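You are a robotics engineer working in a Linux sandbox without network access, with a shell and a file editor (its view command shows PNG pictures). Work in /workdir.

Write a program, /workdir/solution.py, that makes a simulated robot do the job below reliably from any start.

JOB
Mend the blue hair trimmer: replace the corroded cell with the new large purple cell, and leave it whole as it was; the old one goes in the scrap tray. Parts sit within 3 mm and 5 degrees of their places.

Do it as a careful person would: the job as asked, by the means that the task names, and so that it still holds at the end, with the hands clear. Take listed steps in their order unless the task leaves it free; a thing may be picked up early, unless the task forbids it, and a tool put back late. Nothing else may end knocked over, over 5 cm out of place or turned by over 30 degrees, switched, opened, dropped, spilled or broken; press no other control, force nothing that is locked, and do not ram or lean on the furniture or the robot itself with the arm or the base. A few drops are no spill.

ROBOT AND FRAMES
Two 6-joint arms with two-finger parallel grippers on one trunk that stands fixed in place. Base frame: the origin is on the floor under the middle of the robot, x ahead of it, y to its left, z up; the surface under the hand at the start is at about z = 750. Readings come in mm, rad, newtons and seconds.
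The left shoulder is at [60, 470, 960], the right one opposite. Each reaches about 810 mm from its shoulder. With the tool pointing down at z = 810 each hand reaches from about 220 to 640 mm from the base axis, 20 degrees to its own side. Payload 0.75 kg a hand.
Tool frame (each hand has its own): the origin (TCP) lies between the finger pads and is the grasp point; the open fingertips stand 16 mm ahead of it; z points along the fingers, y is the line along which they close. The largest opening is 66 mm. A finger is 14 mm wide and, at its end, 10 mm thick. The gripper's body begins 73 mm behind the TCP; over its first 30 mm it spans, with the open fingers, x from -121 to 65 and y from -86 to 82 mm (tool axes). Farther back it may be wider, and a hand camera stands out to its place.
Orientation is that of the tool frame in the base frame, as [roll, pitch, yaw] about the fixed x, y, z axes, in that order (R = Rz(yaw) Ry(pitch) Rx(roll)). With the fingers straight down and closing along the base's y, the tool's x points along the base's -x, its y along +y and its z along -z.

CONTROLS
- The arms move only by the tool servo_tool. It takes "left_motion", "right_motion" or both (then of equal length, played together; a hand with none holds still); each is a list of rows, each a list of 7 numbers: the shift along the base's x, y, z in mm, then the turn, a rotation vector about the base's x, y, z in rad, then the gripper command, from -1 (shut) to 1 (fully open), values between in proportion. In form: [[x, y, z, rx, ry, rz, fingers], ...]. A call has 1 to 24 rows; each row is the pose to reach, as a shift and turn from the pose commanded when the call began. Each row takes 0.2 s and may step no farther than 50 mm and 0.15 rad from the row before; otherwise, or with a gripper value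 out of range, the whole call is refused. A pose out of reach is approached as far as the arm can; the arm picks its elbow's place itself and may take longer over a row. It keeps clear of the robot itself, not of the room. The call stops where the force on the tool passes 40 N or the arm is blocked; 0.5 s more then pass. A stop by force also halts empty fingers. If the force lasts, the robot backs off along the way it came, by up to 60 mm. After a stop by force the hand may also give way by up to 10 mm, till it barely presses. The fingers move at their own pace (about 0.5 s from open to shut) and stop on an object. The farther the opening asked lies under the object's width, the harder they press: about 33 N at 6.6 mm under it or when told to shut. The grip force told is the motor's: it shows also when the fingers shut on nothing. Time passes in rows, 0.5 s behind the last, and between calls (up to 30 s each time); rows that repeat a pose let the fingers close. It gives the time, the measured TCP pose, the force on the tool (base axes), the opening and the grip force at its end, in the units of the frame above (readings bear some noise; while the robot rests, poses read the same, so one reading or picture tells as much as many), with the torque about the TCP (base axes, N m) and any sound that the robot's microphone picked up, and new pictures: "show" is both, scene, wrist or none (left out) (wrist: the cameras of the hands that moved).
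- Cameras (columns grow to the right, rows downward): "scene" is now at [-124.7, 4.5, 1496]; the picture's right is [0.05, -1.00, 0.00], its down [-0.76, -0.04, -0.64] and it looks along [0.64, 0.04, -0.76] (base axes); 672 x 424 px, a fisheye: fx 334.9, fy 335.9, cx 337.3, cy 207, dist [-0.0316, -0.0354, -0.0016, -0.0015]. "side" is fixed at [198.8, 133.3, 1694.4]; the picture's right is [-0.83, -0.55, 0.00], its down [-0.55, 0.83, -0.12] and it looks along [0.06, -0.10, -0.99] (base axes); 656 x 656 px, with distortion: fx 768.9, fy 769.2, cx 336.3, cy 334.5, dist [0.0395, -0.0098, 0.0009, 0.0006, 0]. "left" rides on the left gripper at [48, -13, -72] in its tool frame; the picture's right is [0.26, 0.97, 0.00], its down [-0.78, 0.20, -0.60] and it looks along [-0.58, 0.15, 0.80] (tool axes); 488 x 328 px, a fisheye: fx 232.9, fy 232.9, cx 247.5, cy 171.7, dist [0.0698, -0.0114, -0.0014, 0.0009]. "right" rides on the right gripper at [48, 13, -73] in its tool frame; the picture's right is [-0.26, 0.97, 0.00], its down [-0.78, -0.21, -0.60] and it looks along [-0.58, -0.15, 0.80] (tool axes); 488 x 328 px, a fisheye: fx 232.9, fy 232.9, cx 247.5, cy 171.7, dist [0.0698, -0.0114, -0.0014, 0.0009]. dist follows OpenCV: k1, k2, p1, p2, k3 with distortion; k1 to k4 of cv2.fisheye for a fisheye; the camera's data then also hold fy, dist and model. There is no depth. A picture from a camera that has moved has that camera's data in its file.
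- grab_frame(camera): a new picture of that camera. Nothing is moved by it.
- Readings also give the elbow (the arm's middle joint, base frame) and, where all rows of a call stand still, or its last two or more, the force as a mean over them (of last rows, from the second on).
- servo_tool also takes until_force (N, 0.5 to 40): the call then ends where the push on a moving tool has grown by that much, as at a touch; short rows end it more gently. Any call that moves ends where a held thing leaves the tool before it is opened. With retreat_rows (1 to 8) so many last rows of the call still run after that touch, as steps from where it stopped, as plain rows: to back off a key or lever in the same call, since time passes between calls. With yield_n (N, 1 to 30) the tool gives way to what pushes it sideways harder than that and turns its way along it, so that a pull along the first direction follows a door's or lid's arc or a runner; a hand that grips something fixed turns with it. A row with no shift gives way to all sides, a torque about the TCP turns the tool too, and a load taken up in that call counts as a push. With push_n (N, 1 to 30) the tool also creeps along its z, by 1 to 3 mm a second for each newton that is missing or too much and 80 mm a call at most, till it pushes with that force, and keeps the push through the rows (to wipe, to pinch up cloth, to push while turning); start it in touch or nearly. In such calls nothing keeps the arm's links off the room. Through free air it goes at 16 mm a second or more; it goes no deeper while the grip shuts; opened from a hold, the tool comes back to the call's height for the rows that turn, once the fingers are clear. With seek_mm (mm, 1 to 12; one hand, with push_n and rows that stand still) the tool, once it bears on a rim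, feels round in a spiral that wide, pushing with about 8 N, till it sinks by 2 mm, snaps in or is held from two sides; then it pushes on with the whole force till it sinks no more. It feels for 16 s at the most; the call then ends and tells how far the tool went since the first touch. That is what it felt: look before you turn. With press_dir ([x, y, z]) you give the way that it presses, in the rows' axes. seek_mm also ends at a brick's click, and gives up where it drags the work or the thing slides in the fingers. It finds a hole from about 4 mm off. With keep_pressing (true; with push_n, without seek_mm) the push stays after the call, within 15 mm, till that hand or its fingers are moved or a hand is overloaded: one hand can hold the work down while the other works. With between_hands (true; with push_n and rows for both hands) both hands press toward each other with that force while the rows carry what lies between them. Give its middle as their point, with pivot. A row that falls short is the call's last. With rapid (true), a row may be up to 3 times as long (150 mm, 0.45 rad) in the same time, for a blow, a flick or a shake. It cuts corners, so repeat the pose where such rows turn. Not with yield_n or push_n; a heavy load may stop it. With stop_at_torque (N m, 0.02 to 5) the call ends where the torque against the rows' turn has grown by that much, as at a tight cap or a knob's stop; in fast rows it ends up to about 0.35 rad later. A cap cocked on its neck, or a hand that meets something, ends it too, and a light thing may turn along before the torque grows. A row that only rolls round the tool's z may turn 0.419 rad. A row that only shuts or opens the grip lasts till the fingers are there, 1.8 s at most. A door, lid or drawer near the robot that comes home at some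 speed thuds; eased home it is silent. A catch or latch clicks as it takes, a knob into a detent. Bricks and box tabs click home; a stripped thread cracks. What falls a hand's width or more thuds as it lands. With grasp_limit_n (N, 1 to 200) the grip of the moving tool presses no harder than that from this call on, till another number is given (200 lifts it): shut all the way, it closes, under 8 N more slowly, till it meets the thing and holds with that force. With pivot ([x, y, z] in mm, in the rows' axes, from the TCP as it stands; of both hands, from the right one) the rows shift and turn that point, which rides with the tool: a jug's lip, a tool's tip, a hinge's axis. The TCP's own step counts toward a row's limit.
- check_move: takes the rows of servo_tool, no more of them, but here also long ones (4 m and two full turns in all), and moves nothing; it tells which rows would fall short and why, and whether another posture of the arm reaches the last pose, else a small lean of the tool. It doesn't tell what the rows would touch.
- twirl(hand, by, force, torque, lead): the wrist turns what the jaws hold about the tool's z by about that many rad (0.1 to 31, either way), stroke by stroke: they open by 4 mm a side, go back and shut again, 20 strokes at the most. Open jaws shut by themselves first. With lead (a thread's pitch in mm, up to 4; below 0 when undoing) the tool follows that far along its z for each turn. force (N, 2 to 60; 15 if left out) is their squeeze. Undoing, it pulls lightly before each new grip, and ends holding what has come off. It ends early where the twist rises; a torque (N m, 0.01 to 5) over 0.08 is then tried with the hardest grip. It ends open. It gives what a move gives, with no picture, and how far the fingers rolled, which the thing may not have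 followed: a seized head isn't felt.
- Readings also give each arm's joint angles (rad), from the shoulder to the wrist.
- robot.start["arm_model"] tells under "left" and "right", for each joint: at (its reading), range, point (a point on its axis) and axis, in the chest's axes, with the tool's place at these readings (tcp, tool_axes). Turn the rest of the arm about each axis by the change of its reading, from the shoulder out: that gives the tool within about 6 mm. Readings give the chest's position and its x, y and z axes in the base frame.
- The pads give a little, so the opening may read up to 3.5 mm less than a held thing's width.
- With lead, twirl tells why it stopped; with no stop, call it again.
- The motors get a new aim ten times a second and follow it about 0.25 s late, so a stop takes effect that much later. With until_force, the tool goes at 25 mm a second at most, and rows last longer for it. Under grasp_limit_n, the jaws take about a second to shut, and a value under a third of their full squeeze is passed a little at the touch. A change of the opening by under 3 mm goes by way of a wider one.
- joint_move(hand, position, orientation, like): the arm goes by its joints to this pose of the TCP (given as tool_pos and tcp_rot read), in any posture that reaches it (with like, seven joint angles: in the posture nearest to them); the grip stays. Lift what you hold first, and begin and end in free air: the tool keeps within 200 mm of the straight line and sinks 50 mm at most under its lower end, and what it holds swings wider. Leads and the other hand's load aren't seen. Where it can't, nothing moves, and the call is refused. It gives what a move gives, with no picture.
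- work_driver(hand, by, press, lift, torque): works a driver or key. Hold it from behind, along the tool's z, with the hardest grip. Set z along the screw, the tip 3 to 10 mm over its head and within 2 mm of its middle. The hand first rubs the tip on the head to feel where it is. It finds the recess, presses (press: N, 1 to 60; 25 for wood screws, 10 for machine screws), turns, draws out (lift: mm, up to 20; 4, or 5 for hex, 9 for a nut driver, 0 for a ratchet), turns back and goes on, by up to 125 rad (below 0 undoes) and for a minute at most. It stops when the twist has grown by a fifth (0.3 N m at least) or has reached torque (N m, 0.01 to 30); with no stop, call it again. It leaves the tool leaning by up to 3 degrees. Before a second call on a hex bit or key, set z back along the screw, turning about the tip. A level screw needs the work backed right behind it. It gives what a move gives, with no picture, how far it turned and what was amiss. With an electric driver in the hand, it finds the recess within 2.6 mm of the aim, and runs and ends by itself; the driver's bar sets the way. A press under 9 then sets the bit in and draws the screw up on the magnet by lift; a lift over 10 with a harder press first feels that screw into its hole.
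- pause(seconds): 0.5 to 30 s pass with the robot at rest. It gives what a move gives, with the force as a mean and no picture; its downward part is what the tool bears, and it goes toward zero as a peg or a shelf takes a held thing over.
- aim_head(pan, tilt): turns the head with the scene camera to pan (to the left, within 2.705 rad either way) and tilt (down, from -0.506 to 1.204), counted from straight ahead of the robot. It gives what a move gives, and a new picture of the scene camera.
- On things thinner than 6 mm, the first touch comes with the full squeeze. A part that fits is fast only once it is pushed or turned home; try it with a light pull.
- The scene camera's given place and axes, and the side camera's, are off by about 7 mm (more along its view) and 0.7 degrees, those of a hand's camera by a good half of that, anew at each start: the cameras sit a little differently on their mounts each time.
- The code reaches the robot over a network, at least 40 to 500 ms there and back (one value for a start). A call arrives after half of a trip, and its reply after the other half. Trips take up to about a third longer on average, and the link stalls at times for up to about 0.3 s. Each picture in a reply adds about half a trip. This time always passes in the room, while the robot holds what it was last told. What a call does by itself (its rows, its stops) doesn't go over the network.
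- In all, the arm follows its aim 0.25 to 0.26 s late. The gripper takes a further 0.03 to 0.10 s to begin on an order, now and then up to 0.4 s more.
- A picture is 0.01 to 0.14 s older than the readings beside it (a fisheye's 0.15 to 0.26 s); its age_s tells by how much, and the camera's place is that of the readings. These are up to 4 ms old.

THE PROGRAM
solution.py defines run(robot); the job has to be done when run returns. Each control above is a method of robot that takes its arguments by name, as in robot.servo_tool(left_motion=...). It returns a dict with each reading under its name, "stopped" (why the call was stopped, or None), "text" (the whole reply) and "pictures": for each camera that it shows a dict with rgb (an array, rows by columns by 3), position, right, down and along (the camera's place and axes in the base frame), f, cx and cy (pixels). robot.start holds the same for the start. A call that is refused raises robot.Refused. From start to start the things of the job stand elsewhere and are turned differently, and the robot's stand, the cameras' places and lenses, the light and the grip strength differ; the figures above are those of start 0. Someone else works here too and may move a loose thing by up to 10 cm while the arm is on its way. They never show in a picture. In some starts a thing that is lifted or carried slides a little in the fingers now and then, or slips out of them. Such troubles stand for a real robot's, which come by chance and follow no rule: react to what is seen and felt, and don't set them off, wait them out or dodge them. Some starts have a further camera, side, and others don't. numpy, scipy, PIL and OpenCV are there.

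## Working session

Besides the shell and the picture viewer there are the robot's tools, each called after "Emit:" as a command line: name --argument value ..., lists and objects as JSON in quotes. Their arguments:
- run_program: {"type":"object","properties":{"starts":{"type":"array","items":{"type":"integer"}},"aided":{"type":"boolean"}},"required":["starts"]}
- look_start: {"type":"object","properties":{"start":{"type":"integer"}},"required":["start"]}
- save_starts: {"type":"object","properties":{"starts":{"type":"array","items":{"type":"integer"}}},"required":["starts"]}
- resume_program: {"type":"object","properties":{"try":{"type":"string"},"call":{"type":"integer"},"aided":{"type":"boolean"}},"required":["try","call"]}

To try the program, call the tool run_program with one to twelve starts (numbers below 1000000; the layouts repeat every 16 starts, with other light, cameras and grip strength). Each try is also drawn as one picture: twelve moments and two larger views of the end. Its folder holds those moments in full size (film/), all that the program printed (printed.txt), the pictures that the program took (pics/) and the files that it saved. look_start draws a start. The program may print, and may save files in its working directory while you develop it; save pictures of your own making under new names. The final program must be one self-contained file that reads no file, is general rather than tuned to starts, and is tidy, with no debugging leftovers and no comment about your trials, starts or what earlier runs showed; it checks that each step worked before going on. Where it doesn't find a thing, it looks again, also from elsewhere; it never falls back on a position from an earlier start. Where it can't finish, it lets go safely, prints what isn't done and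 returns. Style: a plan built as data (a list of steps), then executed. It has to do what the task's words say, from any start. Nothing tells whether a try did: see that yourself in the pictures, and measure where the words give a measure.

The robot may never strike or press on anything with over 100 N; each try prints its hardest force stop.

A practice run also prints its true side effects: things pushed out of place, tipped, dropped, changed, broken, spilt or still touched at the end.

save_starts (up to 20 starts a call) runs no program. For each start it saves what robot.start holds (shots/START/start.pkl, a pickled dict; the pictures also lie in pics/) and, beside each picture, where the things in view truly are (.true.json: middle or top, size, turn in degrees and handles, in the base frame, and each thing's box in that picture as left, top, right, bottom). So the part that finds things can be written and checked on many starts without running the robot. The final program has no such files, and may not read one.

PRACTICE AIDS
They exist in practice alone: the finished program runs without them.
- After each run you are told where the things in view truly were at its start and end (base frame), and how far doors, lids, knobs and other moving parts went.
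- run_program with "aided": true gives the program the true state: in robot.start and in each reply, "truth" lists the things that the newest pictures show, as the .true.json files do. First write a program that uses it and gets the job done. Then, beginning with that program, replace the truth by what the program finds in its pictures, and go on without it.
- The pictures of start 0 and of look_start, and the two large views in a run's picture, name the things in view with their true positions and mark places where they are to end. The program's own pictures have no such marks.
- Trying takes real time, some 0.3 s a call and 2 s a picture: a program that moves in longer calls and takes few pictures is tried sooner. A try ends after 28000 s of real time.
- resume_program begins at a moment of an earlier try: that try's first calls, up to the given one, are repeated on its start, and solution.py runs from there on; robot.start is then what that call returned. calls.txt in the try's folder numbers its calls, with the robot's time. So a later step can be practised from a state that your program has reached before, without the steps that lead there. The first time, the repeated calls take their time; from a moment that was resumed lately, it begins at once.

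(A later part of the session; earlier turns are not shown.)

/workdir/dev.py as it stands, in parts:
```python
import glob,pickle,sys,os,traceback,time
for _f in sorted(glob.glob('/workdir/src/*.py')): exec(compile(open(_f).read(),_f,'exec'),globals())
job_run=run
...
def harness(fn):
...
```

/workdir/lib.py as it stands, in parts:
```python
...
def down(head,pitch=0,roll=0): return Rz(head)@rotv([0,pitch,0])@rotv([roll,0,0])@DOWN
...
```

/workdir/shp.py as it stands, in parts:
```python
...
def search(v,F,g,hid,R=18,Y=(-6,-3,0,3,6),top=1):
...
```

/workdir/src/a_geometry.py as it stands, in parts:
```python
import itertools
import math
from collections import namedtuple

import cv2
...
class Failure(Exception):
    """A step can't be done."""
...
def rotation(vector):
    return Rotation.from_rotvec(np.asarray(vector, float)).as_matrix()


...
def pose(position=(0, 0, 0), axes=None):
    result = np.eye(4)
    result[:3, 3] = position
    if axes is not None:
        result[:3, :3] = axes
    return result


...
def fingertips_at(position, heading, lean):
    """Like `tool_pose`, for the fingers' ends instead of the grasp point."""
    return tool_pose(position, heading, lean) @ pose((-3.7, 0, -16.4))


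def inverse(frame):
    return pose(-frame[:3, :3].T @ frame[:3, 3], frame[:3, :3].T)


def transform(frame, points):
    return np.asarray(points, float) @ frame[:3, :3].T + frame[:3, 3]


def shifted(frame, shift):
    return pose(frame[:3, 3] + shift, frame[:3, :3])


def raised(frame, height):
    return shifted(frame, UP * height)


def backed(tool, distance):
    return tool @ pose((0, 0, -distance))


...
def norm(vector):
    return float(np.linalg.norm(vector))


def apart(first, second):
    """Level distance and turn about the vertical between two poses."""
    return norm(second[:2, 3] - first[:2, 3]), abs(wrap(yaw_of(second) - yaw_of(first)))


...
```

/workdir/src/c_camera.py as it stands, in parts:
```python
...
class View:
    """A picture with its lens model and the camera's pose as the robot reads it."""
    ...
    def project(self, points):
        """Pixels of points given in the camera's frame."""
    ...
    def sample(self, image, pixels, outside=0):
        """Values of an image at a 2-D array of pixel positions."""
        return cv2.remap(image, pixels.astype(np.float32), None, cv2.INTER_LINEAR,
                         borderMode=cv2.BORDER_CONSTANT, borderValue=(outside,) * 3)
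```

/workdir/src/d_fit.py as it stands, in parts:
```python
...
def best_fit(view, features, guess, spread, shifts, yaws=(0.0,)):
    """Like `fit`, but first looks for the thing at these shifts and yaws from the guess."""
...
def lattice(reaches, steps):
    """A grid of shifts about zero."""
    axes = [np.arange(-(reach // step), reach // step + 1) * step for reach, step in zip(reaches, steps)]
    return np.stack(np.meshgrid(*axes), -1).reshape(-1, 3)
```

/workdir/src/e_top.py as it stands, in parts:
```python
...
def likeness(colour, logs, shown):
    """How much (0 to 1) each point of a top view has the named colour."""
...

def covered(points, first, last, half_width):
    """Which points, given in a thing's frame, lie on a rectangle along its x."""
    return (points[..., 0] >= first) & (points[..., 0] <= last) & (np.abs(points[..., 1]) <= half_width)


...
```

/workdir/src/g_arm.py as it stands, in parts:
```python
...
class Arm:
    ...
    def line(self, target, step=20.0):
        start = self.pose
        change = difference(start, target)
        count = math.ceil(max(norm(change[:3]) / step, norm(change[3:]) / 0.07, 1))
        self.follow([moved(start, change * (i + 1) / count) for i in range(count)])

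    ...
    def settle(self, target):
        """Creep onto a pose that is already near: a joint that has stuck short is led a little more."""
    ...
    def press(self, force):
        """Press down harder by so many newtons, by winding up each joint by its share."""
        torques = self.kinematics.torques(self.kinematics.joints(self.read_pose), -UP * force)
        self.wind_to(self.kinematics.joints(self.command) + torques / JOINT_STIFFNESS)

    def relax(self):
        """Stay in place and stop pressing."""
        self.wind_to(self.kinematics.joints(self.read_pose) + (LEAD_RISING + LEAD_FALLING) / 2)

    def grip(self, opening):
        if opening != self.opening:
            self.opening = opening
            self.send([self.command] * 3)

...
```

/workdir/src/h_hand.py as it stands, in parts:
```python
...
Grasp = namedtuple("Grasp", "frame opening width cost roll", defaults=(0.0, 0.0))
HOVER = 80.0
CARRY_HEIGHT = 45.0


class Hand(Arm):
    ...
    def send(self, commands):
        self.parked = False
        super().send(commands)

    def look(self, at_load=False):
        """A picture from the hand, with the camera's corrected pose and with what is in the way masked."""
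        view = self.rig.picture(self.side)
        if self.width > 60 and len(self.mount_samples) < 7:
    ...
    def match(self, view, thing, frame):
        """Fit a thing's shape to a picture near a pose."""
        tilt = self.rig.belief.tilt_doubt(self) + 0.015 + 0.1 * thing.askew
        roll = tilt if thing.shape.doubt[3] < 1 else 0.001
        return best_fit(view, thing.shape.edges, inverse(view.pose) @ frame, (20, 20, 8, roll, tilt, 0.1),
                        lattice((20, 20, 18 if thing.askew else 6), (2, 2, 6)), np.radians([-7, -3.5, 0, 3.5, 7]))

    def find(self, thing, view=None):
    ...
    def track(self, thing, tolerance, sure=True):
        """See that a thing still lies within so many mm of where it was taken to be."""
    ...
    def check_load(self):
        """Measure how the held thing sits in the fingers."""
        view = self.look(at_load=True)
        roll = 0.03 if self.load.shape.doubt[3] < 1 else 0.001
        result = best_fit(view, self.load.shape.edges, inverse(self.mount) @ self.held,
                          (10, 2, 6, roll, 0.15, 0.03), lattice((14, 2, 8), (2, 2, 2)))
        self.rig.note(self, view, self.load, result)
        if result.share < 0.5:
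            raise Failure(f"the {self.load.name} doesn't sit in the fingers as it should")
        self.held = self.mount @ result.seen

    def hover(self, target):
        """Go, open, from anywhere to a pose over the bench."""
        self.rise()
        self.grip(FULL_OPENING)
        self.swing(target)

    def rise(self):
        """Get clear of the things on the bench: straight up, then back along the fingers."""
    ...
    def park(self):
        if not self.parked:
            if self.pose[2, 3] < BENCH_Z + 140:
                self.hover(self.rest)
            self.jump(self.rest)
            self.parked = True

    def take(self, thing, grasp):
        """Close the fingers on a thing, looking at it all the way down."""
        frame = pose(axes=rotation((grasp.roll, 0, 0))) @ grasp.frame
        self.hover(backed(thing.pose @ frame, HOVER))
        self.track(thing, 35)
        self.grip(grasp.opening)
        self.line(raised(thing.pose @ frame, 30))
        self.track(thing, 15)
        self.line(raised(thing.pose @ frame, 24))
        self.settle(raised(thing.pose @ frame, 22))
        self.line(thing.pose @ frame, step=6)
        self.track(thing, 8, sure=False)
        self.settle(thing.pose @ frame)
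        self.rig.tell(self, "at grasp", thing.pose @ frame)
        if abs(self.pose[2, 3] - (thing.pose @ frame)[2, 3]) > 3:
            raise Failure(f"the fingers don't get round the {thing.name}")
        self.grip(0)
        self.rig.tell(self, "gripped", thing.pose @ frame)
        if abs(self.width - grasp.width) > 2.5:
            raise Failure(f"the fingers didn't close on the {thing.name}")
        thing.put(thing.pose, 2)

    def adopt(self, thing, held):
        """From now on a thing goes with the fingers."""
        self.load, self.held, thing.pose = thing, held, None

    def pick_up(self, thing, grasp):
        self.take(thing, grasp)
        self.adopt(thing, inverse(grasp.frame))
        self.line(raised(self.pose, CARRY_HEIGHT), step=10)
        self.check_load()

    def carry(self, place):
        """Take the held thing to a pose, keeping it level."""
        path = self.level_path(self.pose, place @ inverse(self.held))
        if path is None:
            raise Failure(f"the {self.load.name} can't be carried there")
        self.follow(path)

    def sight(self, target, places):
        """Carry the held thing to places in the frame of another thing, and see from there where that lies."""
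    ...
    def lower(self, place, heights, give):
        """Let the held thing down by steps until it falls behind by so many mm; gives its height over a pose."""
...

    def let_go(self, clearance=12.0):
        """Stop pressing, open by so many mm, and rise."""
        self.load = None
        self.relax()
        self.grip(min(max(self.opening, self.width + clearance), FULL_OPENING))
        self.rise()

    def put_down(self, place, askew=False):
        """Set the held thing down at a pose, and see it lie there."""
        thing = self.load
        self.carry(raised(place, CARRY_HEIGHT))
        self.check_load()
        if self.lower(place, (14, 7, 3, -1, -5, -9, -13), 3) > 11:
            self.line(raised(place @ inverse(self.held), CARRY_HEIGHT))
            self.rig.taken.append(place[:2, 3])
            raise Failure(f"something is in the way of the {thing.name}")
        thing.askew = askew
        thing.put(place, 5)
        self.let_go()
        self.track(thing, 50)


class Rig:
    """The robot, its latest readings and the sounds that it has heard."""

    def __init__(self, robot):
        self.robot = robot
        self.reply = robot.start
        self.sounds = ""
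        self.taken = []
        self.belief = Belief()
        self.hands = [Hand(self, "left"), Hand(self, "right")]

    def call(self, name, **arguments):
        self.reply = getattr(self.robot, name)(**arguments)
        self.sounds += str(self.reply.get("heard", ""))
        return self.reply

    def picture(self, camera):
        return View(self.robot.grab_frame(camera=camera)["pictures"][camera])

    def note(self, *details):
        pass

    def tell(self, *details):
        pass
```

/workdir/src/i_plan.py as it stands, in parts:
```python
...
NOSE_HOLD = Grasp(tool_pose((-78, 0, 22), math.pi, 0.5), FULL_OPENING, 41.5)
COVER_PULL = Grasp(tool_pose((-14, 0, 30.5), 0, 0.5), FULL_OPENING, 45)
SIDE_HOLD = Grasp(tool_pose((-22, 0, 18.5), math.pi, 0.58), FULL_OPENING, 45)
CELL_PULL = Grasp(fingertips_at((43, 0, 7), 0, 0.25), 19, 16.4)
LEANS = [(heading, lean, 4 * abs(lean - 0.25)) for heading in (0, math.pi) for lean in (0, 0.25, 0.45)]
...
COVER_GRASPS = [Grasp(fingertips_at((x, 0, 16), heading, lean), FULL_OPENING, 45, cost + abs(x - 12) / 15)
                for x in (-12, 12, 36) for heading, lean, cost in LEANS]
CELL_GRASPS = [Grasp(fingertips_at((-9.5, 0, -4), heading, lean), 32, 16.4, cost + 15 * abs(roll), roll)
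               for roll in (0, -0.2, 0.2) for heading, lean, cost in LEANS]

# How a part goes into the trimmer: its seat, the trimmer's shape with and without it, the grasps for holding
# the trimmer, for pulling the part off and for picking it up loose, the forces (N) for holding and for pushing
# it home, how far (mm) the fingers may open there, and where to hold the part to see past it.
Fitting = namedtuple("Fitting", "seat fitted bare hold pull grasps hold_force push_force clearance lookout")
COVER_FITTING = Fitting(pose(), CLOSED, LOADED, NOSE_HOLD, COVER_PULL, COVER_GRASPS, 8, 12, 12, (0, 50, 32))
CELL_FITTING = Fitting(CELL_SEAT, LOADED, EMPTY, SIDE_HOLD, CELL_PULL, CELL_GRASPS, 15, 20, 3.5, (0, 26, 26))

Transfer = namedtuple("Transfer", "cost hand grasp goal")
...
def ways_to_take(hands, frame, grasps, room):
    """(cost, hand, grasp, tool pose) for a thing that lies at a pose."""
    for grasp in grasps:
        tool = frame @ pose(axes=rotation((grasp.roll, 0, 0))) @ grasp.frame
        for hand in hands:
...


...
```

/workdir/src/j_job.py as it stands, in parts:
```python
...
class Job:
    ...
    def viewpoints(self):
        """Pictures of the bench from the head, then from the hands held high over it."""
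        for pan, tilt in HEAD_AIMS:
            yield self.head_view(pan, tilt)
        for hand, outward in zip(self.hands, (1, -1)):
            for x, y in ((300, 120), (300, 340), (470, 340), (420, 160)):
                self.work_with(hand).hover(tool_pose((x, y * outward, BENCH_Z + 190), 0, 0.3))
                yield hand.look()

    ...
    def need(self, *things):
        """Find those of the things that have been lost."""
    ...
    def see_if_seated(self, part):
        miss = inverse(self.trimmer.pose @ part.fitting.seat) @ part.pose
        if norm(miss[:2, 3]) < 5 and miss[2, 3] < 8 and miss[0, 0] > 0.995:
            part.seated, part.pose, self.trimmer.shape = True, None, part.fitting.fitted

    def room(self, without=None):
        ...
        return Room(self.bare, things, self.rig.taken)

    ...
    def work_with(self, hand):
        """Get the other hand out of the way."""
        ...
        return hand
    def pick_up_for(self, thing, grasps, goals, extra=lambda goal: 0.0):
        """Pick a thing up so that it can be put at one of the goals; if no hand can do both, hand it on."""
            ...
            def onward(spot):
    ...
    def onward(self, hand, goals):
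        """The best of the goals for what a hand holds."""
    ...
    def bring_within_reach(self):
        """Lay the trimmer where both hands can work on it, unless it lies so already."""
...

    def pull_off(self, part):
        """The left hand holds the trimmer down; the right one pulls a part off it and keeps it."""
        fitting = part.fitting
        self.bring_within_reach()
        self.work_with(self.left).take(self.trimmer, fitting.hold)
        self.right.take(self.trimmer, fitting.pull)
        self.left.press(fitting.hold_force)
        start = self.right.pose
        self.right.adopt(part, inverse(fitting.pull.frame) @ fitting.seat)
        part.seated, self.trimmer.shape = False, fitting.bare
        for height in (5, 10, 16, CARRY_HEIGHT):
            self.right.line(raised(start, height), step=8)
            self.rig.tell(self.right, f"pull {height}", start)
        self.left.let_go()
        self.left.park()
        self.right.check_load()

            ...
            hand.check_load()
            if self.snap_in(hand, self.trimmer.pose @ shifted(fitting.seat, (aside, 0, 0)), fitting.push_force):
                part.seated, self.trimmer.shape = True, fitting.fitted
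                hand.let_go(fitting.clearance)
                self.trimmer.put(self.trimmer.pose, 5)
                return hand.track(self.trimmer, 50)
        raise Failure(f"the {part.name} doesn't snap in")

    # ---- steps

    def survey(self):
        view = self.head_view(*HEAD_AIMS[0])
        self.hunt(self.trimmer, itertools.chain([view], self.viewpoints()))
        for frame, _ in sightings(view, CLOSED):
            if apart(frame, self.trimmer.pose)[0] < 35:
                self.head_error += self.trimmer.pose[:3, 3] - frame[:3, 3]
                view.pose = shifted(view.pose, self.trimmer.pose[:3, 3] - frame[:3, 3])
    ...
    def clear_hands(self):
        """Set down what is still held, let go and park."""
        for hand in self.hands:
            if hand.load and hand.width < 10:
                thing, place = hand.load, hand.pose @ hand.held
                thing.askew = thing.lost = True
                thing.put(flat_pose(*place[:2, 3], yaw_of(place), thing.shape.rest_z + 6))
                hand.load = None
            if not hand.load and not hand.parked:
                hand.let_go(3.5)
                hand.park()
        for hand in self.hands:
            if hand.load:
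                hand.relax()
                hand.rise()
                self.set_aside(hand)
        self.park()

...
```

```bash
cd /workdir && cat > t33.py <<'EOF'
from dev import *
import glob
nm={'new':'large purple cell','cover':'blue trimmer cover'}
for d in sorted(glob.glob('runs/027_start*')):
    start,log=pickle.load(open(d+'/log.pkl','rb')); notes=pickle.load(open(d+'/notes.pkl','rb'))
    print(d)
    for nt in notes:
        if nt['name'] in nm and nt['held']:
            def tr(n):
                T=[t for t in log[n-1][2]['truth'] if t['name']==nm[nt['name']] and 'centre' in t]
                return (T[0].get('tilt'),T[0]['centre'][2]) if T else None
            f=nt['vp']@nt['seen']
            k=[i+1 for i in range(nt['n'],min(nt['n']+12,len(log))) if log[i][0]=='servo_tool']
            print('  ',nt['n'],nt['name'],f"share {nt['share']:.2f} pitch {np.degrees(-math.asin(f[2,0])):.1f} roll {np.degrees(math.asin(f[2,1])):.1f} z {f[2,3]+(19 if nt['name']=='cover' else 0):.1f}",tr(nt['n']),'then',[tr(i) for i in k[2:10]] if nt['name']=='new' and f[2,3]<795 else '')
EOF
python t33.py
```

```text
runs/027_start0
   80 cover share 0.93 pitch -0.5 roll 0.1 z 814.1 (0, 815.0) then 
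   82 cover share 0.94 pitch 0.4 roll 0.4 z 804.4 (3, 809.0) then 
   170 new share 0.97 pitch -1.2 roll -0.1 z 805.9 (0, 806.0) then 
   178 new share 0.94 pitch -1.7 roll -0.1 z 782.6 (2, 782.0) then [(4, 777.0), (4, 775.0), (4, 779.0), (4, 772.0), (4, 771.0), (3, 770.0), (3, 768.0), (3, 765.0)]
   213 cover share 0.96 pitch 0.1 roll -0.7 z 805.6 (1, 805.0) then 
   220 cover share 0.97 pitch -0.2 roll -0.9 z 790.9 (1, 789.0) then 
runs/027_start11
   80 cover share 0.95 pitch -0.2 roll 0.0 z 815.4 (0, 816.0) then 
   82 cover share 0.92 pitch 0.2 roll 0.0 z 805.4 (2, 805.0) then 
   176 new share 0.90 pitch 1.7 roll 0.6 z 802.0 (1, 801.0) then 
   184 new share 0.81 pitch 0.7 roll 0.0 z 785.2 (3, 785.0) then [(3, 778.0), (4, 778.0), (4, 779.0), (4, 772.0), (4, 770.0), (4, 769.0), (4, 766.0), (4, 765.0)]
   220 cover share 1.00 pitch -0.5 roll 0.7 z 806.6 (1, 807.0) then 
   227 cover share 1.00 pitch -0.1 roll 0.1 z 792.5 (1, 791.0) then 
runs/027_start13
   50 cover share 0.91 pitch -0.1 roll 0.4 z 818.7 (1, 819.0) then 
   52 cover share 0.94 pitch 0.3 roll -0.3 z 801.1 (0, 802.0) then 
   142 new share 0.99 pitch -0.7 roll 0.7 z 802.1 (4, 803.0) then 
   149 new share 0.81 pitch 2.9 roll -0.3 z 782.3 (4, 782.0) then [(3, 778.0), (3, 779.0), (3, 776.0), (4, 775.0), (3, 769.0), (4, 770.0), (4, 768.0), (3, 768.0)]
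   175 new share 0.78 pitch 0.5 roll -0.0 z 801.6 (2, 798.0) then 
   182 new share 0.96 pitch -1.5 roll 0.0 z 801.4 (3, 799.0) then 
   188 new share 0.97 pitch -13.3 roll 0.0 z 809.8 (14, 808.0) then 
   194 new share 1.00 pitch 6.9 roll 0.5 z 803.7 (7, 803.0) then 
runs/027_start2
   85 cover share 0.94 pitch -0.3 roll 0.2 z 816.4 (1, 817.0) then 
   87 cover share 0.96 pitch 0.2 roll 0.1 z 803.9 (1, 804.0) then 
   177 new share 0.94 pitch -2.6 roll 0.2 z 806.8 (1, 806.0) then 
   184 new share 0.99 pitch 1.1 roll -0.4 z 782.6 (2, 783.0) then [(1, 780.0), (1, 780.0), (1, 774.0), (1, 770.0), (1, 770.0), (1, 768.0), (1, 768.0), (1, 763.0)]
   221 cover share 0.95 pitch 0.1 roll 0.8 z 807.1 (0, 807.0) then 
   228 cover share 1.00 pitch -0.3 roll -0.5 z 791.2 (0, 792.0) then 
runs/027_start3
   122 cover share 0.94 pitch -0.6 roll 0.8 z 819.5 (1, 820.0) then 
   124 cover share 0.92 pitch -0.2 roll -0.2 z 803.9 (0, 803.0) then 
   212 new share 0.92 pitch 1.8 roll 10.9 z 797.6 (2, 799.0) then 
   219 new share 0.89 pitch -0.5 roll -0.2 z 783.7 (13, 785.0) then [(13, 780.0), (13, 778.0), (14, 778.0), (12, 776.0), (13, 772.0), (13, 769.0), (13, 769.0), (12, 766.0)]
   254 cover share 0.97 pitch -0.0 roll 0.7 z 804.7 (0, 805.0) then 
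   261 cover share 1.00 pitch -0.0 roll -0.2 z 790.9 (0, 790.0) then 
runs/027_start4
   48 cover share 0.91 pitch 1.1 roll -0.1 z 820.9 (2, 821.0) then 
   50 cover share 0.93 pitch 0.7 roll 0.9 z 807.4 (1, 809.0) then 
   141 new share 0.90 pitch 0.2 roll 11.3 z 802.8 (12, 803.0) then 
   149 new share 0.90 pitch 0.6 roll 0.1 z 786.4 (24, 787.0) then [(24, 780.0), (24, 775.0), (24, 772.0), (24, 769.0), (24, 768.0), (24, 766.0), (24, 763.0), (24, 763.0)]
   181 cover share 0.99 pitch 0.3 roll 0.9 z 806.5 (0, 806.0) then 
   188 cover share 1.00 pitch -0.1 roll 0.1 z 791.6 (1, 792.0) then 
```

```bash
cd /workdir && cat > t34.py <<'EOF'
import pickle
def show(d,rng):
    s,log=pickle.load(open(f'runs/{d}/log.pkl','rb')); print(d); last=None
    for i in rng:
        if i>len(log): break
        T={t['name']:t for t in log[i-1][2].get('truth') or [] if 'centre' in t}
        c=T.get('large purple cell'); sh=T.get('large trimmer shell')
        if c and sh:
            x=(c['centre'],c['yaw'],c.get('tilt'),c['foot_top_z'],sh['centre'],sh['yaw'],sh.get('tilt'))
            if x!=last: print('  ',i,*x,log[i-1][2].get('heard') or '')
            last=x
show('027_start13',range(154,166)); show('029_start13',range(1,43)); show('027_start4',range(155,166));show('027_start4',range(200,201)); show('027_start3',range(276,277))
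EOF
python t34.py
```

```text
027_start13
   154 [387.0, -75.0, 776.0] -86.0 3 [766.0, 785.0] [385.0, -22.0, 764.0] -87.0 0 
   155 [389.0, -77.0, 775.0] -86.0 4 [765.0, 785.0] [385.0, -24.0, 764.0] -87.0 0 
   156 [386.0, -75.0, 769.0] -86.0 3 [760.0, 779.0] [384.0, -22.0, 764.0] -87.0 0 
   157 [387.0, -77.0, 770.0] -86.0 4 [760.0, 779.0] [385.0, -25.0, 764.0] -87.0 0 
   158 [387.0, -77.0, 768.0] -86.0 4 [758.0, 778.0] [385.0, -25.0, 764.0] -87.0 0 
   159 [387.0, -77.0, 768.0] -86.0 3 [758.0, 778.0] [385.0, -25.0, 764.0] -87.0 0 
   160 [388.0, -78.0, 766.0] -87.0 3 [756.0, 776.0] [385.0, -25.0, 764.0] -87.0 0 
   161 [388.0, -77.0, 765.0] -87.0 4 [756.0, 775.0] [385.0, -25.0, 764.0] -87.0 0 
   162 [387.0, -77.0, 765.0] -87.0 4 [756.0, 775.0] [385.0, -24.0, 764.0] -87.0 0 
   163 [387.0, -76.0, 765.0] -88.0 5 [755.0, 775.0] [385.0, -23.0, 764.0] -87.0 0 
   164 [386.0, -76.0, 765.0] -88.0 5 [755.0, 775.0] [384.0, -23.0, 764.0] -88.0 0 
   165 [387.0, -76.0, 765.0] -88.0 5 [755.0, 775.0] [385.0, -23.0, 764.0] -88.0 0 
029_start13
   1 [386.0, -77.0, 765.0] -88.0 5 [755.0, 775.0] [384.0, -23.0, 764.0] -88.0 0 
   2 [387.0, -75.0, 765.0] -88.0 4 [755.0, 774.0] [385.0, -22.0, 764.0] -88.0 0 
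   3 [385.0, -73.0, 765.0] -89.0 4 [755.0, 774.0] [384.0, -21.0, 764.0] -89.0 0 
   27 [385.0, -73.0, 764.0] -89.0 4 [755.0, 774.0] [384.0, -21.0, 764.0] -89.0 0 
   28 [385.0, -73.0, 764.0] -89.0 5 [753.0, 774.0] [384.0, -20.0, 764.0] -89.0 0 snap
   29 [386.0, -73.0, 763.0] -89.0 3 [753.0, 774.0] [384.0, -20.0, 764.0] -89.0 0 
   31 [386.0, -73.0, 763.0] -89.0 2 [753.0, 773.0] [384.0, -20.0, 764.0] -89.0 0 
   33 [385.0, -73.0, 763.0] -89.0 3 [753.0, 773.0] [384.0, -20.0, 764.0] -89.0 0 
   34 [385.0, -73.0, 763.0] -89.0 3 [753.0, 774.0] [384.0, -20.0, 764.0] -89.0 0 
   35 [385.0, -72.0, 763.0] -90.0 3 [753.0, 774.0] [384.0, -19.0, 764.0] -89.0 0 
   37 [385.0, -71.0, 764.0] -90.0 3 [753.0, 774.0] [384.0, -19.0, 764.0] -89.0 0 
   39 [385.0, -72.0, 764.0] -90.0 2 [754.0, 774.0] [384.0, -19.0, 764.0] -89.0 0 
027_start4
   155 [332.0, -24.0, 769.0] -105.0 24 [757.0, 782.0] [346.0, 26.0, 764.0] -106.0 0 
   156 [333.0, -23.0, 768.0] -105.0 24 [756.0, 781.0] [347.0, 28.0, 764.0] -106.0 0 
   157 [333.0, -22.0, 766.0] -105.0 24 [754.0, 778.0] [348.0, 28.0, 764.0] -106.0 0 
   158 [332.0, -24.0, 763.0] -105.0 24 [751.0, 776.0] [347.0, 27.0, 764.0] -106.0 0 snap
   159 [332.0, -24.0, 763.0] -105.0 24 [751.0, 775.0] [347.0, 26.0, 764.0] -106.0 0 
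   161 [332.0, -24.0, 763.0] -105.0 24 [751.0, 775.0] [347.0, 27.0, 764.0] -106.0 0 
   162 [333.0, -25.0, 789.0] -104.0 27 [771.0, 807.0] [347.0, 25.0, 780.0] -106.0 11 
   163 [328.0, -36.0, 763.0] -105.0 27 [751.0, 775.0] [342.0, 14.0, 764.0] -106.0 0 
027_start4
   200 [329.0, -34.0, 763.0] -105.0 27 [751.0, 775.0] [343.0, 16.0, 764.0] -106.0 0 
027_start3
   276 [403.0, -130.0, 763.0] -76.0 12 [752.0, 774.0] [391.0, -79.0, 764.0] -76.0 0 
```

```bash
cd /workdir && python - <<'EOF'
import re
def sub(f,a,b,n=1):
    s=open(f).read(); assert s.count(a)>=1,(f,a); 
    if n==1: assert s.count(a)==1,(f,a,s.count(a))
    open(f,'w').write(s.replace(a,b))
H='src/h_hand.py'; J='src/j_job.py'; P='src/i_plan.py'; T='src/e_top.py'
sub(T,'''def covered(points''','''def other_cell(view, shape, seen):
    """Whether what fits a cell's shape is the other cell: the two differ only in colour."""
    if shape.body[0] not in ("pink", "purple"):
        return False
    pixels = view.project(transform(seen, lattice((20, 4, 0), (4, 4, 1)) + (9, 0, 0)))
    return np.median(likeness(shape.body[0], np.log(view.sample(view.rgb, pixels[None]) + 8), True)) < 0.5


def covered(points''')
sub(H,'''        super().send(commands)

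''','''        super().send(commands)
        if self.load and self.width < EMPTY_WIDTH:
            raise Failure(f"the {self.load.name} has slipped out of the fingers")

''')
sub(H,'CARRY_HEIGHT = 45.0\n','CARRY_HEIGHT = 45.0\nEMPTY_WIDTH = 10.0\n')
sub(H,'''        return best_fit(view, thing.shape.edges, inverse(view.pose) @ frame, (20, 20, 8, roll, tilt, 0.1),
                        lattice((20, 20, 18 if thing.askew else 6), (2, 2, 6)), np.radians([-7, -3.5, 0, 3.5, 7]))
''','''        shifts = lattice((20, 20, 18 if thing.askew else 6), (2, 2, 6))
        result = best_fit(view, thing.shape.edges, inverse(view.pose) @ frame, (20, 20, 8, roll, tilt, 0.1),
                          shifts, np.radians([-7, -3.5, 0, 3.5, 7]))
        return result._replace(share=0.0) if other_cell(view, thing.shape, result.seen) else result
''')
sub(H,'''        """Measure how the held thing sits in the fingers."""''','''        """Measure how the held thing sits in the fingers; False if that can't be made out."""''')
sub(H,'''        if result.share < 0.5:
            raise Failure(f"the {self.load.name} doesn't sit in the fingers as it should")
        self.held = self.mount @ result.seen
''','''        if result.share >= 0.5:
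            self.held = self.mount @ result.seen
        return result.share >= 0.5

    def confirm_load(self):
        if not self.check_load():
            raise Failure(f"the {self.load.name} doesn't sit in the fingers as it should")
''')
sub(H,'''    def take(self, thing, grasp):
        """Close the fingers on a thing, looking at it all the way down."""
        frame = pose(axes=rotation((grasp.roll, 0, 0))) @ grasp.frame
        self.hover(backed(thing.pose @ frame, HOVER))
        self.track(thing, 35)
        self.grip(grasp.opening)
''','''    def approach(self, thing, frame, opening):
        """Bring the tool to a pose in a thing's frame, looking at the thing all the way down."""
        self.hover(backed(thing.pose @ frame, HOVER))
        self.track(thing, 35)
        self.grip(opening)
''')
sub(H,'''        self.line(thing.pose @ frame, step=6)
        self.track(thing, 8, sure=False)
''','''        self.line(thing.pose @ frame, step=6)

    def take(self, thing, grasp):
        """Close the fingers on a thing."""
        frame = pose(axes=rotation((grasp.roll, 0, 0))) @ grasp.frame
        self.approach(thing, frame, grasp.opening)
        self.track(thing, 8, sure=False)
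''')
sub(H,'''        self.line(raised(self.pose, CARRY_HEIGHT), step=10)
        self.check_load()
''','''        self.line(raised(self.pose, CARRY_HEIGHT), step=10)
        self.confirm_load()
''')
sub(H,'''    def let_go(self, clearance=12.0):
        """Stop pressing, open by so many mm, and rise."""
        self.load = None
        self.relax()
        self.grip(min(max(self.opening, self.width + clearance), FULL_OPENING))
        self.rise()
''','''    def push_home(self, most_force):
        """Press down harder and harder, until a step past the snap or up to so many newtons."""
        for force in range(0, most_force, 4):
            snapped = self.rig.snapped
            self.press(4)
            self.rig.tell(self, f"press {force + 4}", self.pose)
            if snapped:
                break

    def let_go(self, clearance=12.0):
        """Stop pressing, open by so many mm, and rise."""
        self.load = None
        self.relax()
        self.grip(min(max(self.opening, self.width + clearance), FULL_OPENING))
        self.rise()
''')
sub(H,'''        self.check_load()
        if self.lower(place, (14, 7, 3, -1, -5, -9, -13), 3) > 11:
''','''        measured = self.check_load()
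        heights = (14, 7, 3, -1, -5, -9, -13)
        if self.lower(place, heights if measured else (35, 28, 21) + heights, 3) > 11 and measured:
''')
sub(H,'''        thing.askew = askew
''','''        thing.askew = askew or not measured
''')
sub(H,'''        self.sounds = ""
''','''        self.snapped = True
''')
sub(H,'''    """The robot, its latest readings and the sounds that it has heard."""''','''    """The robot and its latest readings. `snapped`: whether the part at hand has been heard to be fast."""''')
sub(H,'''        self.reply = getattr(self.robot, name)(**arguments)
        self.sounds += str(self.reply.get("heard", ""))
        return self.reply

    def picture(self, camera):
        return View(self.robot.grab_frame(camera=camera)["pictures"][camera])
''','''        self.reply = self.listen(getattr(self.robot, name)(**arguments))
        return self.reply

    def picture(self, camera):
        return View(self.listen(self.robot.grab_frame(camera=camera))["pictures"][camera])

    def listen(self, reply):
        for sound in re.findall("snap|pop", str(reply.get("heard"))):
            self.snapped = sound == "snap"
        return reply
''')
sub('src/a_geometry.py','import math\n','import math\nimport re\n')
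sub(P,'''CELL_GRASPS = [Grasp(fingertips_at((-9.5, 0, -4), heading, lean), 32, 16.4, cost + 15 * abs(roll), roll)
               for roll in (0, -0.2, 0.2) for heading, lean, cost in LEANS]
''','''# Fingers that lean toward the plus end grip farther from it, to clear the ribs of the cell's cradle.
CELL_GRASPS = [Grasp(fingertips_at((-8 + 13 * lean * bool(heading), 0, -4), heading, lean), 32, 16.4,
                     cost + 15 * abs(roll), roll)
               for roll in (0, -0.2, 0.2) for heading, lean, cost in LEANS]
''')
sub(P,'''# How a part goes into the trimmer: its seat, the trimmer's shape with and without it, the grasps for holding
# the trimmer, for pulling the part off and for picking it up loose, the forces (N) for holding and for pushing
# it home, how far (mm) the fingers may open there, and where to hold the part to see past it.
Fitting = namedtuple("Fitting", "seat fitted bare hold pull grasps hold_force push_force clearance lookout")
COVER_FITTING = Fitting(pose(), CLOSED, LOADED, NOSE_HOLD, COVER_PULL, COVER_GRASPS, 8, 12, 12, (0, 50, 32))
CELL_FITTING = Fitting(CELL_SEAT, LOADED, EMPTY, SIDE_HOLD, CELL_PULL, CELL_GRASPS, 15, 20, 3.5, (0, 26, 26))
''','''# How a part goes into the trimmer. seat: its pose there; fitted, bare: the trimmer's shape with and without it;
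# hold, hold_force: how the trimmer is held down while the part is pulled off by the grasp pull; grasps: for
# picking it up loose; lookout: where to hold it to see past it; clearance: how far the fingers can open at
# the seat; press_points: where the fingertips may press it home, clear of the switch.
Fitting = namedtuple("Fitting", "seat fitted bare hold hold_force pull grasps lookout clearance press_points")
COVER_FITTING = Fitting(pose(), CLOSED, LOADED, NOSE_HOLD, 8, COVER_PULL, COVER_GRASPS, (0, 50, 32), 12,
                        [(30, 0, 27), (-28, 0, 27), (65, 0, 27)])
CELL_FITTING = Fitting(CELL_SEAT, LOADED, EMPTY, SIDE_HOLD, 15, CELL_PULL, CELL_GRASPS, (0, 26, 26), 2.2,
                       [(52, 0, 22), (38, 0, 22), (66, 0, 22)])
PUSH_FORCE = 12
''')
s=open(J).read()
a=s.index('    def pull_off(self, part):'); b=s.index('    # ---- steps')
s=s[:a]+'''    def pull_off(self, part, fast=True):
        """The left hand holds the trimmer down; the right one pulls a part off it and keeps it."""
        fitting = part.fitting
        self.bring_within_reach()
        self.work_with(self.left).take(self.trimmer, fitting.hold)
        self.right.take(self.trimmer, fitting.pull)
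        self.left.press(fitting.hold_force)
        start = self.right.pose
        self.right.adopt(part, inverse(fitting.pull.frame) @ fitting.seat)
        part.seated, self.trimmer.shape, self.rig.snapped = False, fitting.bare, fast
        for height in (5, 10, 16, 24, CARRY_HEIGHT):
            self.right.line(raised(start, height), step=8)
            self.rig.tell(self.right, f"pull {height}", start)
        if self.rig.snapped:
            self.right.line(start, step=8)
            self.right.load = None
            self.seat(part)
            raise Failure(f"the {part.name} doesn't come off")
        self.left.let_go()
        self.left.park()
        self.right.confirm_load()

    def fetch(self, part, goals):
        """Get a part into a hand, off the trimmer or from where it lies. `goals` gives where it may go."""
        if not part.seated:
            return self.pick_up_for(part, part.fitting.grasps, goals())
        self.pull_off(part)
        return self.onward(self.right, goals())

    def set_in(self, part):
        """Carry a loose part to its seat, let it down into it, press it and let go."""
        fitting = part.fitting
        self.bring_within_reach()
        hand = self.pick_up_for(part, fitting.grasps, [(0, self.trimmer.pose @ fitting.seat)]).hand
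        lookouts = [shifted(fitting.seat, np.multiply(fitting.lookout, (1, side, 1))) for side in (1, -1)]
        lookouts.sort(key=lambda place: apart(self.trimmer.pose @ place, hand.pose)[0])
        hand.carry(raised(self.trimmer.pose @ fitting.seat, CARRY_HEIGHT))
        for aside in (0, 1.5, -1.5):
            hand.sight(self.trimmer, lookouts)
            hand.carry(raised(self.trimmer.pose @ fitting.seat, 24))
            hand.confirm_load()
            seat = self.trimmer.pose @ shifted(fitting.seat, (aside, 0, 0))
            target = seat @ inverse(hand.held)
            hand.line(raised(target, 18))
            hand.settle(raised(target, 16))
            if hand.lower(seat, (12, 9, 6, 3, 0), 6) < 9:
                hand.push_home(PUSH_FORCE)
                self.seat(part)
                self.trimmer.put(self.trimmer.pose, 5)
                hand.let_go(fitting.clearance)
                return hand.track(self.trimmer, 50)
            hand.line(raised(target, 30), step=8)
        raise Failure(f"the {part.name} doesn't go down into its seat")

    def press_home(self, part):
        """Press with the shut fingertips on a part that lies in its seat, until it snaps."""
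        for point in part.fitting.press_points:
            if not self.rig.snapped:
                touches = [Grasp(fingertips_at(point, heading, lean), 0, 0, cost) for heading, lean, cost in LEANS]
                cost, hand, touch, _ = min(ways_to_take(self.hands, self.trimmer.pose, touches, self.room()),
                                           key=lambda way: way[0])
                if cost < math.inf:
                    self.work_with(hand).approach(self.trimmer, touch.frame, 0)
                    hand.push_home(PUSH_FORCE + 4)
                    hand.let_go()
                    hand.track(self.trimmer, 50)

    def install(self, part):
        """Snap a part into the trimmer. One that won't snap is taken out again for a fresh try."""
        self.need(self.trimmer, part)
        if not part.seated:
            self.set_in(part)
        self.press_home(part)
        if not self.rig.snapped:
            self.pull_off(part, fast=False)
            raise Failure(f"the {part.name} doesn't snap in")

'''+s[b:]
open(J,'w').write(s)
sub(J,'''        if norm(miss[:2, 3]) < 5 and miss[2, 3] < 8 and miss[0, 0] > 0.995:
            part.seated, part.pose, self.trimmer.shape = True, None, part.fitting.fitted
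''','''        if norm(miss[:2, 3]) < 8 and miss[2, 3] < 8 and miss[0, 0] > 0.99:
            self.seat(part)

    def seat(self, part):
        part.seated, part.pose, part.askew, self.trimmer.shape = True, None, False, part.fitting.fitted
''')
sub(J,'hand.load and hand.width < 10','hand.load and hand.width < EMPTY_WIDTH')
sub(J,'hand.let_go(3.5)','hand.let_go(CELL_FITTING.clearance)')
sub(J,'(470, 340)','(450, 300)')
EOF
grep -n "sounds\|snapped" src/*.py
```

```text
src/h_hand.py:205:            snapped = self.rig.snapped
src/h_hand.py:208:            if snapped:
src/h_hand.py:235:    """The robot and its latest readings. `snapped`: whether the part at hand has been heard to be fast."""
src/h_hand.py:240:        self.snapped = True
src/h_hand.py:254:            self.snapped = sound == "snap"
src/j_job.py:162:        part.seated, self.trimmer.shape, self.rig.snapped = False, fitting.bare, fast
src/j_job.py:166:        if self.rig.snapped:
src/j_job.py:210:            if not self.rig.snapped:
src/j_job.py:226:        if not self.rig.snapped:
```

```bash
cd /workdir && cat > ed.py <<'EOF'
def sub(f,a,b):
    s=open(f).read(); assert s.count(a)==1,(f,a,s.count(a)); open(f,'w').write(s.replace(a,b))
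A,C,D,S,T,B,G,H,P,J=['src/'+n+'.py' for n in 'a_geometry c_camera d_fit e_shapes e_top f_belief g_arm h_hand i_plan j_job'.split()]
EOF
python - <<'EOF'
from ed import *
sub(J,'def pull_off(self, part, fast=True):','def pull_off(self, part):')
sub(J,'''        start = self.right.pose
''','''        start, held_at = self.right.pose, self.left.pose
''')
sub(J,'part.seated, self.trimmer.shape, self.rig.snapped = False, fitting.bare, fast','part.seated, self.trimmer.shape = False, fitting.bare')
sub(J,'''        if self.rig.snapped:
            self.right.line(start, step=8)''','''        parting = (self.right.pose - start)[2, 3] - (self.left.pose - held_at)[2, 3]
        if parting < 20 or self.left.width < fitting.hold.width - 6:
            self.right.line(start, step=8)''')
sub(J,'''        fitting = part.fitting
        self.bring_within_reach()
        hand = self''','''        fitting, self.rig.snapped = part.fitting, False
        self.bring_within_reach()
        hand = self''')
sub(J,'self.pull_off(part, fast=False)','self.pull_off(part)')
sub(H,'''`snapped`: whether the part at hand has been heard to be fast."""''','''`snapped`: whether a part has been heard to snap in."""''')
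sub(H,'self.snapped = True','self.snapped = False')
sub(H,'''        for sound in re.findall("snap|pop", str(reply.get("heard"))):
            self.snapped = sound == "snap"
''','''        self.snapped |= "snap" in str(reply.get("heard"))
''')
sub(A,'import re\n','')
sub(J,'''        self.left.let_go()
        self.left.park()
        self.right.confirm''','''        self.rig.snapped = False
        self.left.let_go()
        self.left.park()
        self.right.confirm''')
EOF
cat > build.py <<'EOF'
import glob,re
src=''.join(open(f).read() for f in sorted(glob.glob('/workdir/src/*.py')))
src=re.sub(r'\n    def (note|tell)\(self, \*details\):\n        pass\n','',src)
src=''.join(l for l in src.splitlines(True) if not re.search(r'rig\.(note|tell)\(',l))
head=open('/workdir/header.txt').read()
open('/workdir/final.py','w').write(head+src)
print(len((head+src).splitlines()),'lines; longest',max(map(len,src.splitlines())))
EOF
cat > header.txt <<'EOF'
"""Replace the corroded cell of the blue hair trimmer with the new purple one.

The head camera tells roughly where things lie. The hands' cameras then fit edge models to them, which
also corrects the arms' readings. The job is the list PLAN at the end of this file.
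"""
EOF
python build.py && python -m pyflakes final.py 2>&1 | head
cat > devsol.py <<'EOF'
import sys; sys.path.insert(0,'/workdir')
import dev
run=dev.harness(dev.job_run)
EOF
cp devsol.py solution.py
```

```text
1516 lines; longest 119
python3.13: No module named pyflakes
```

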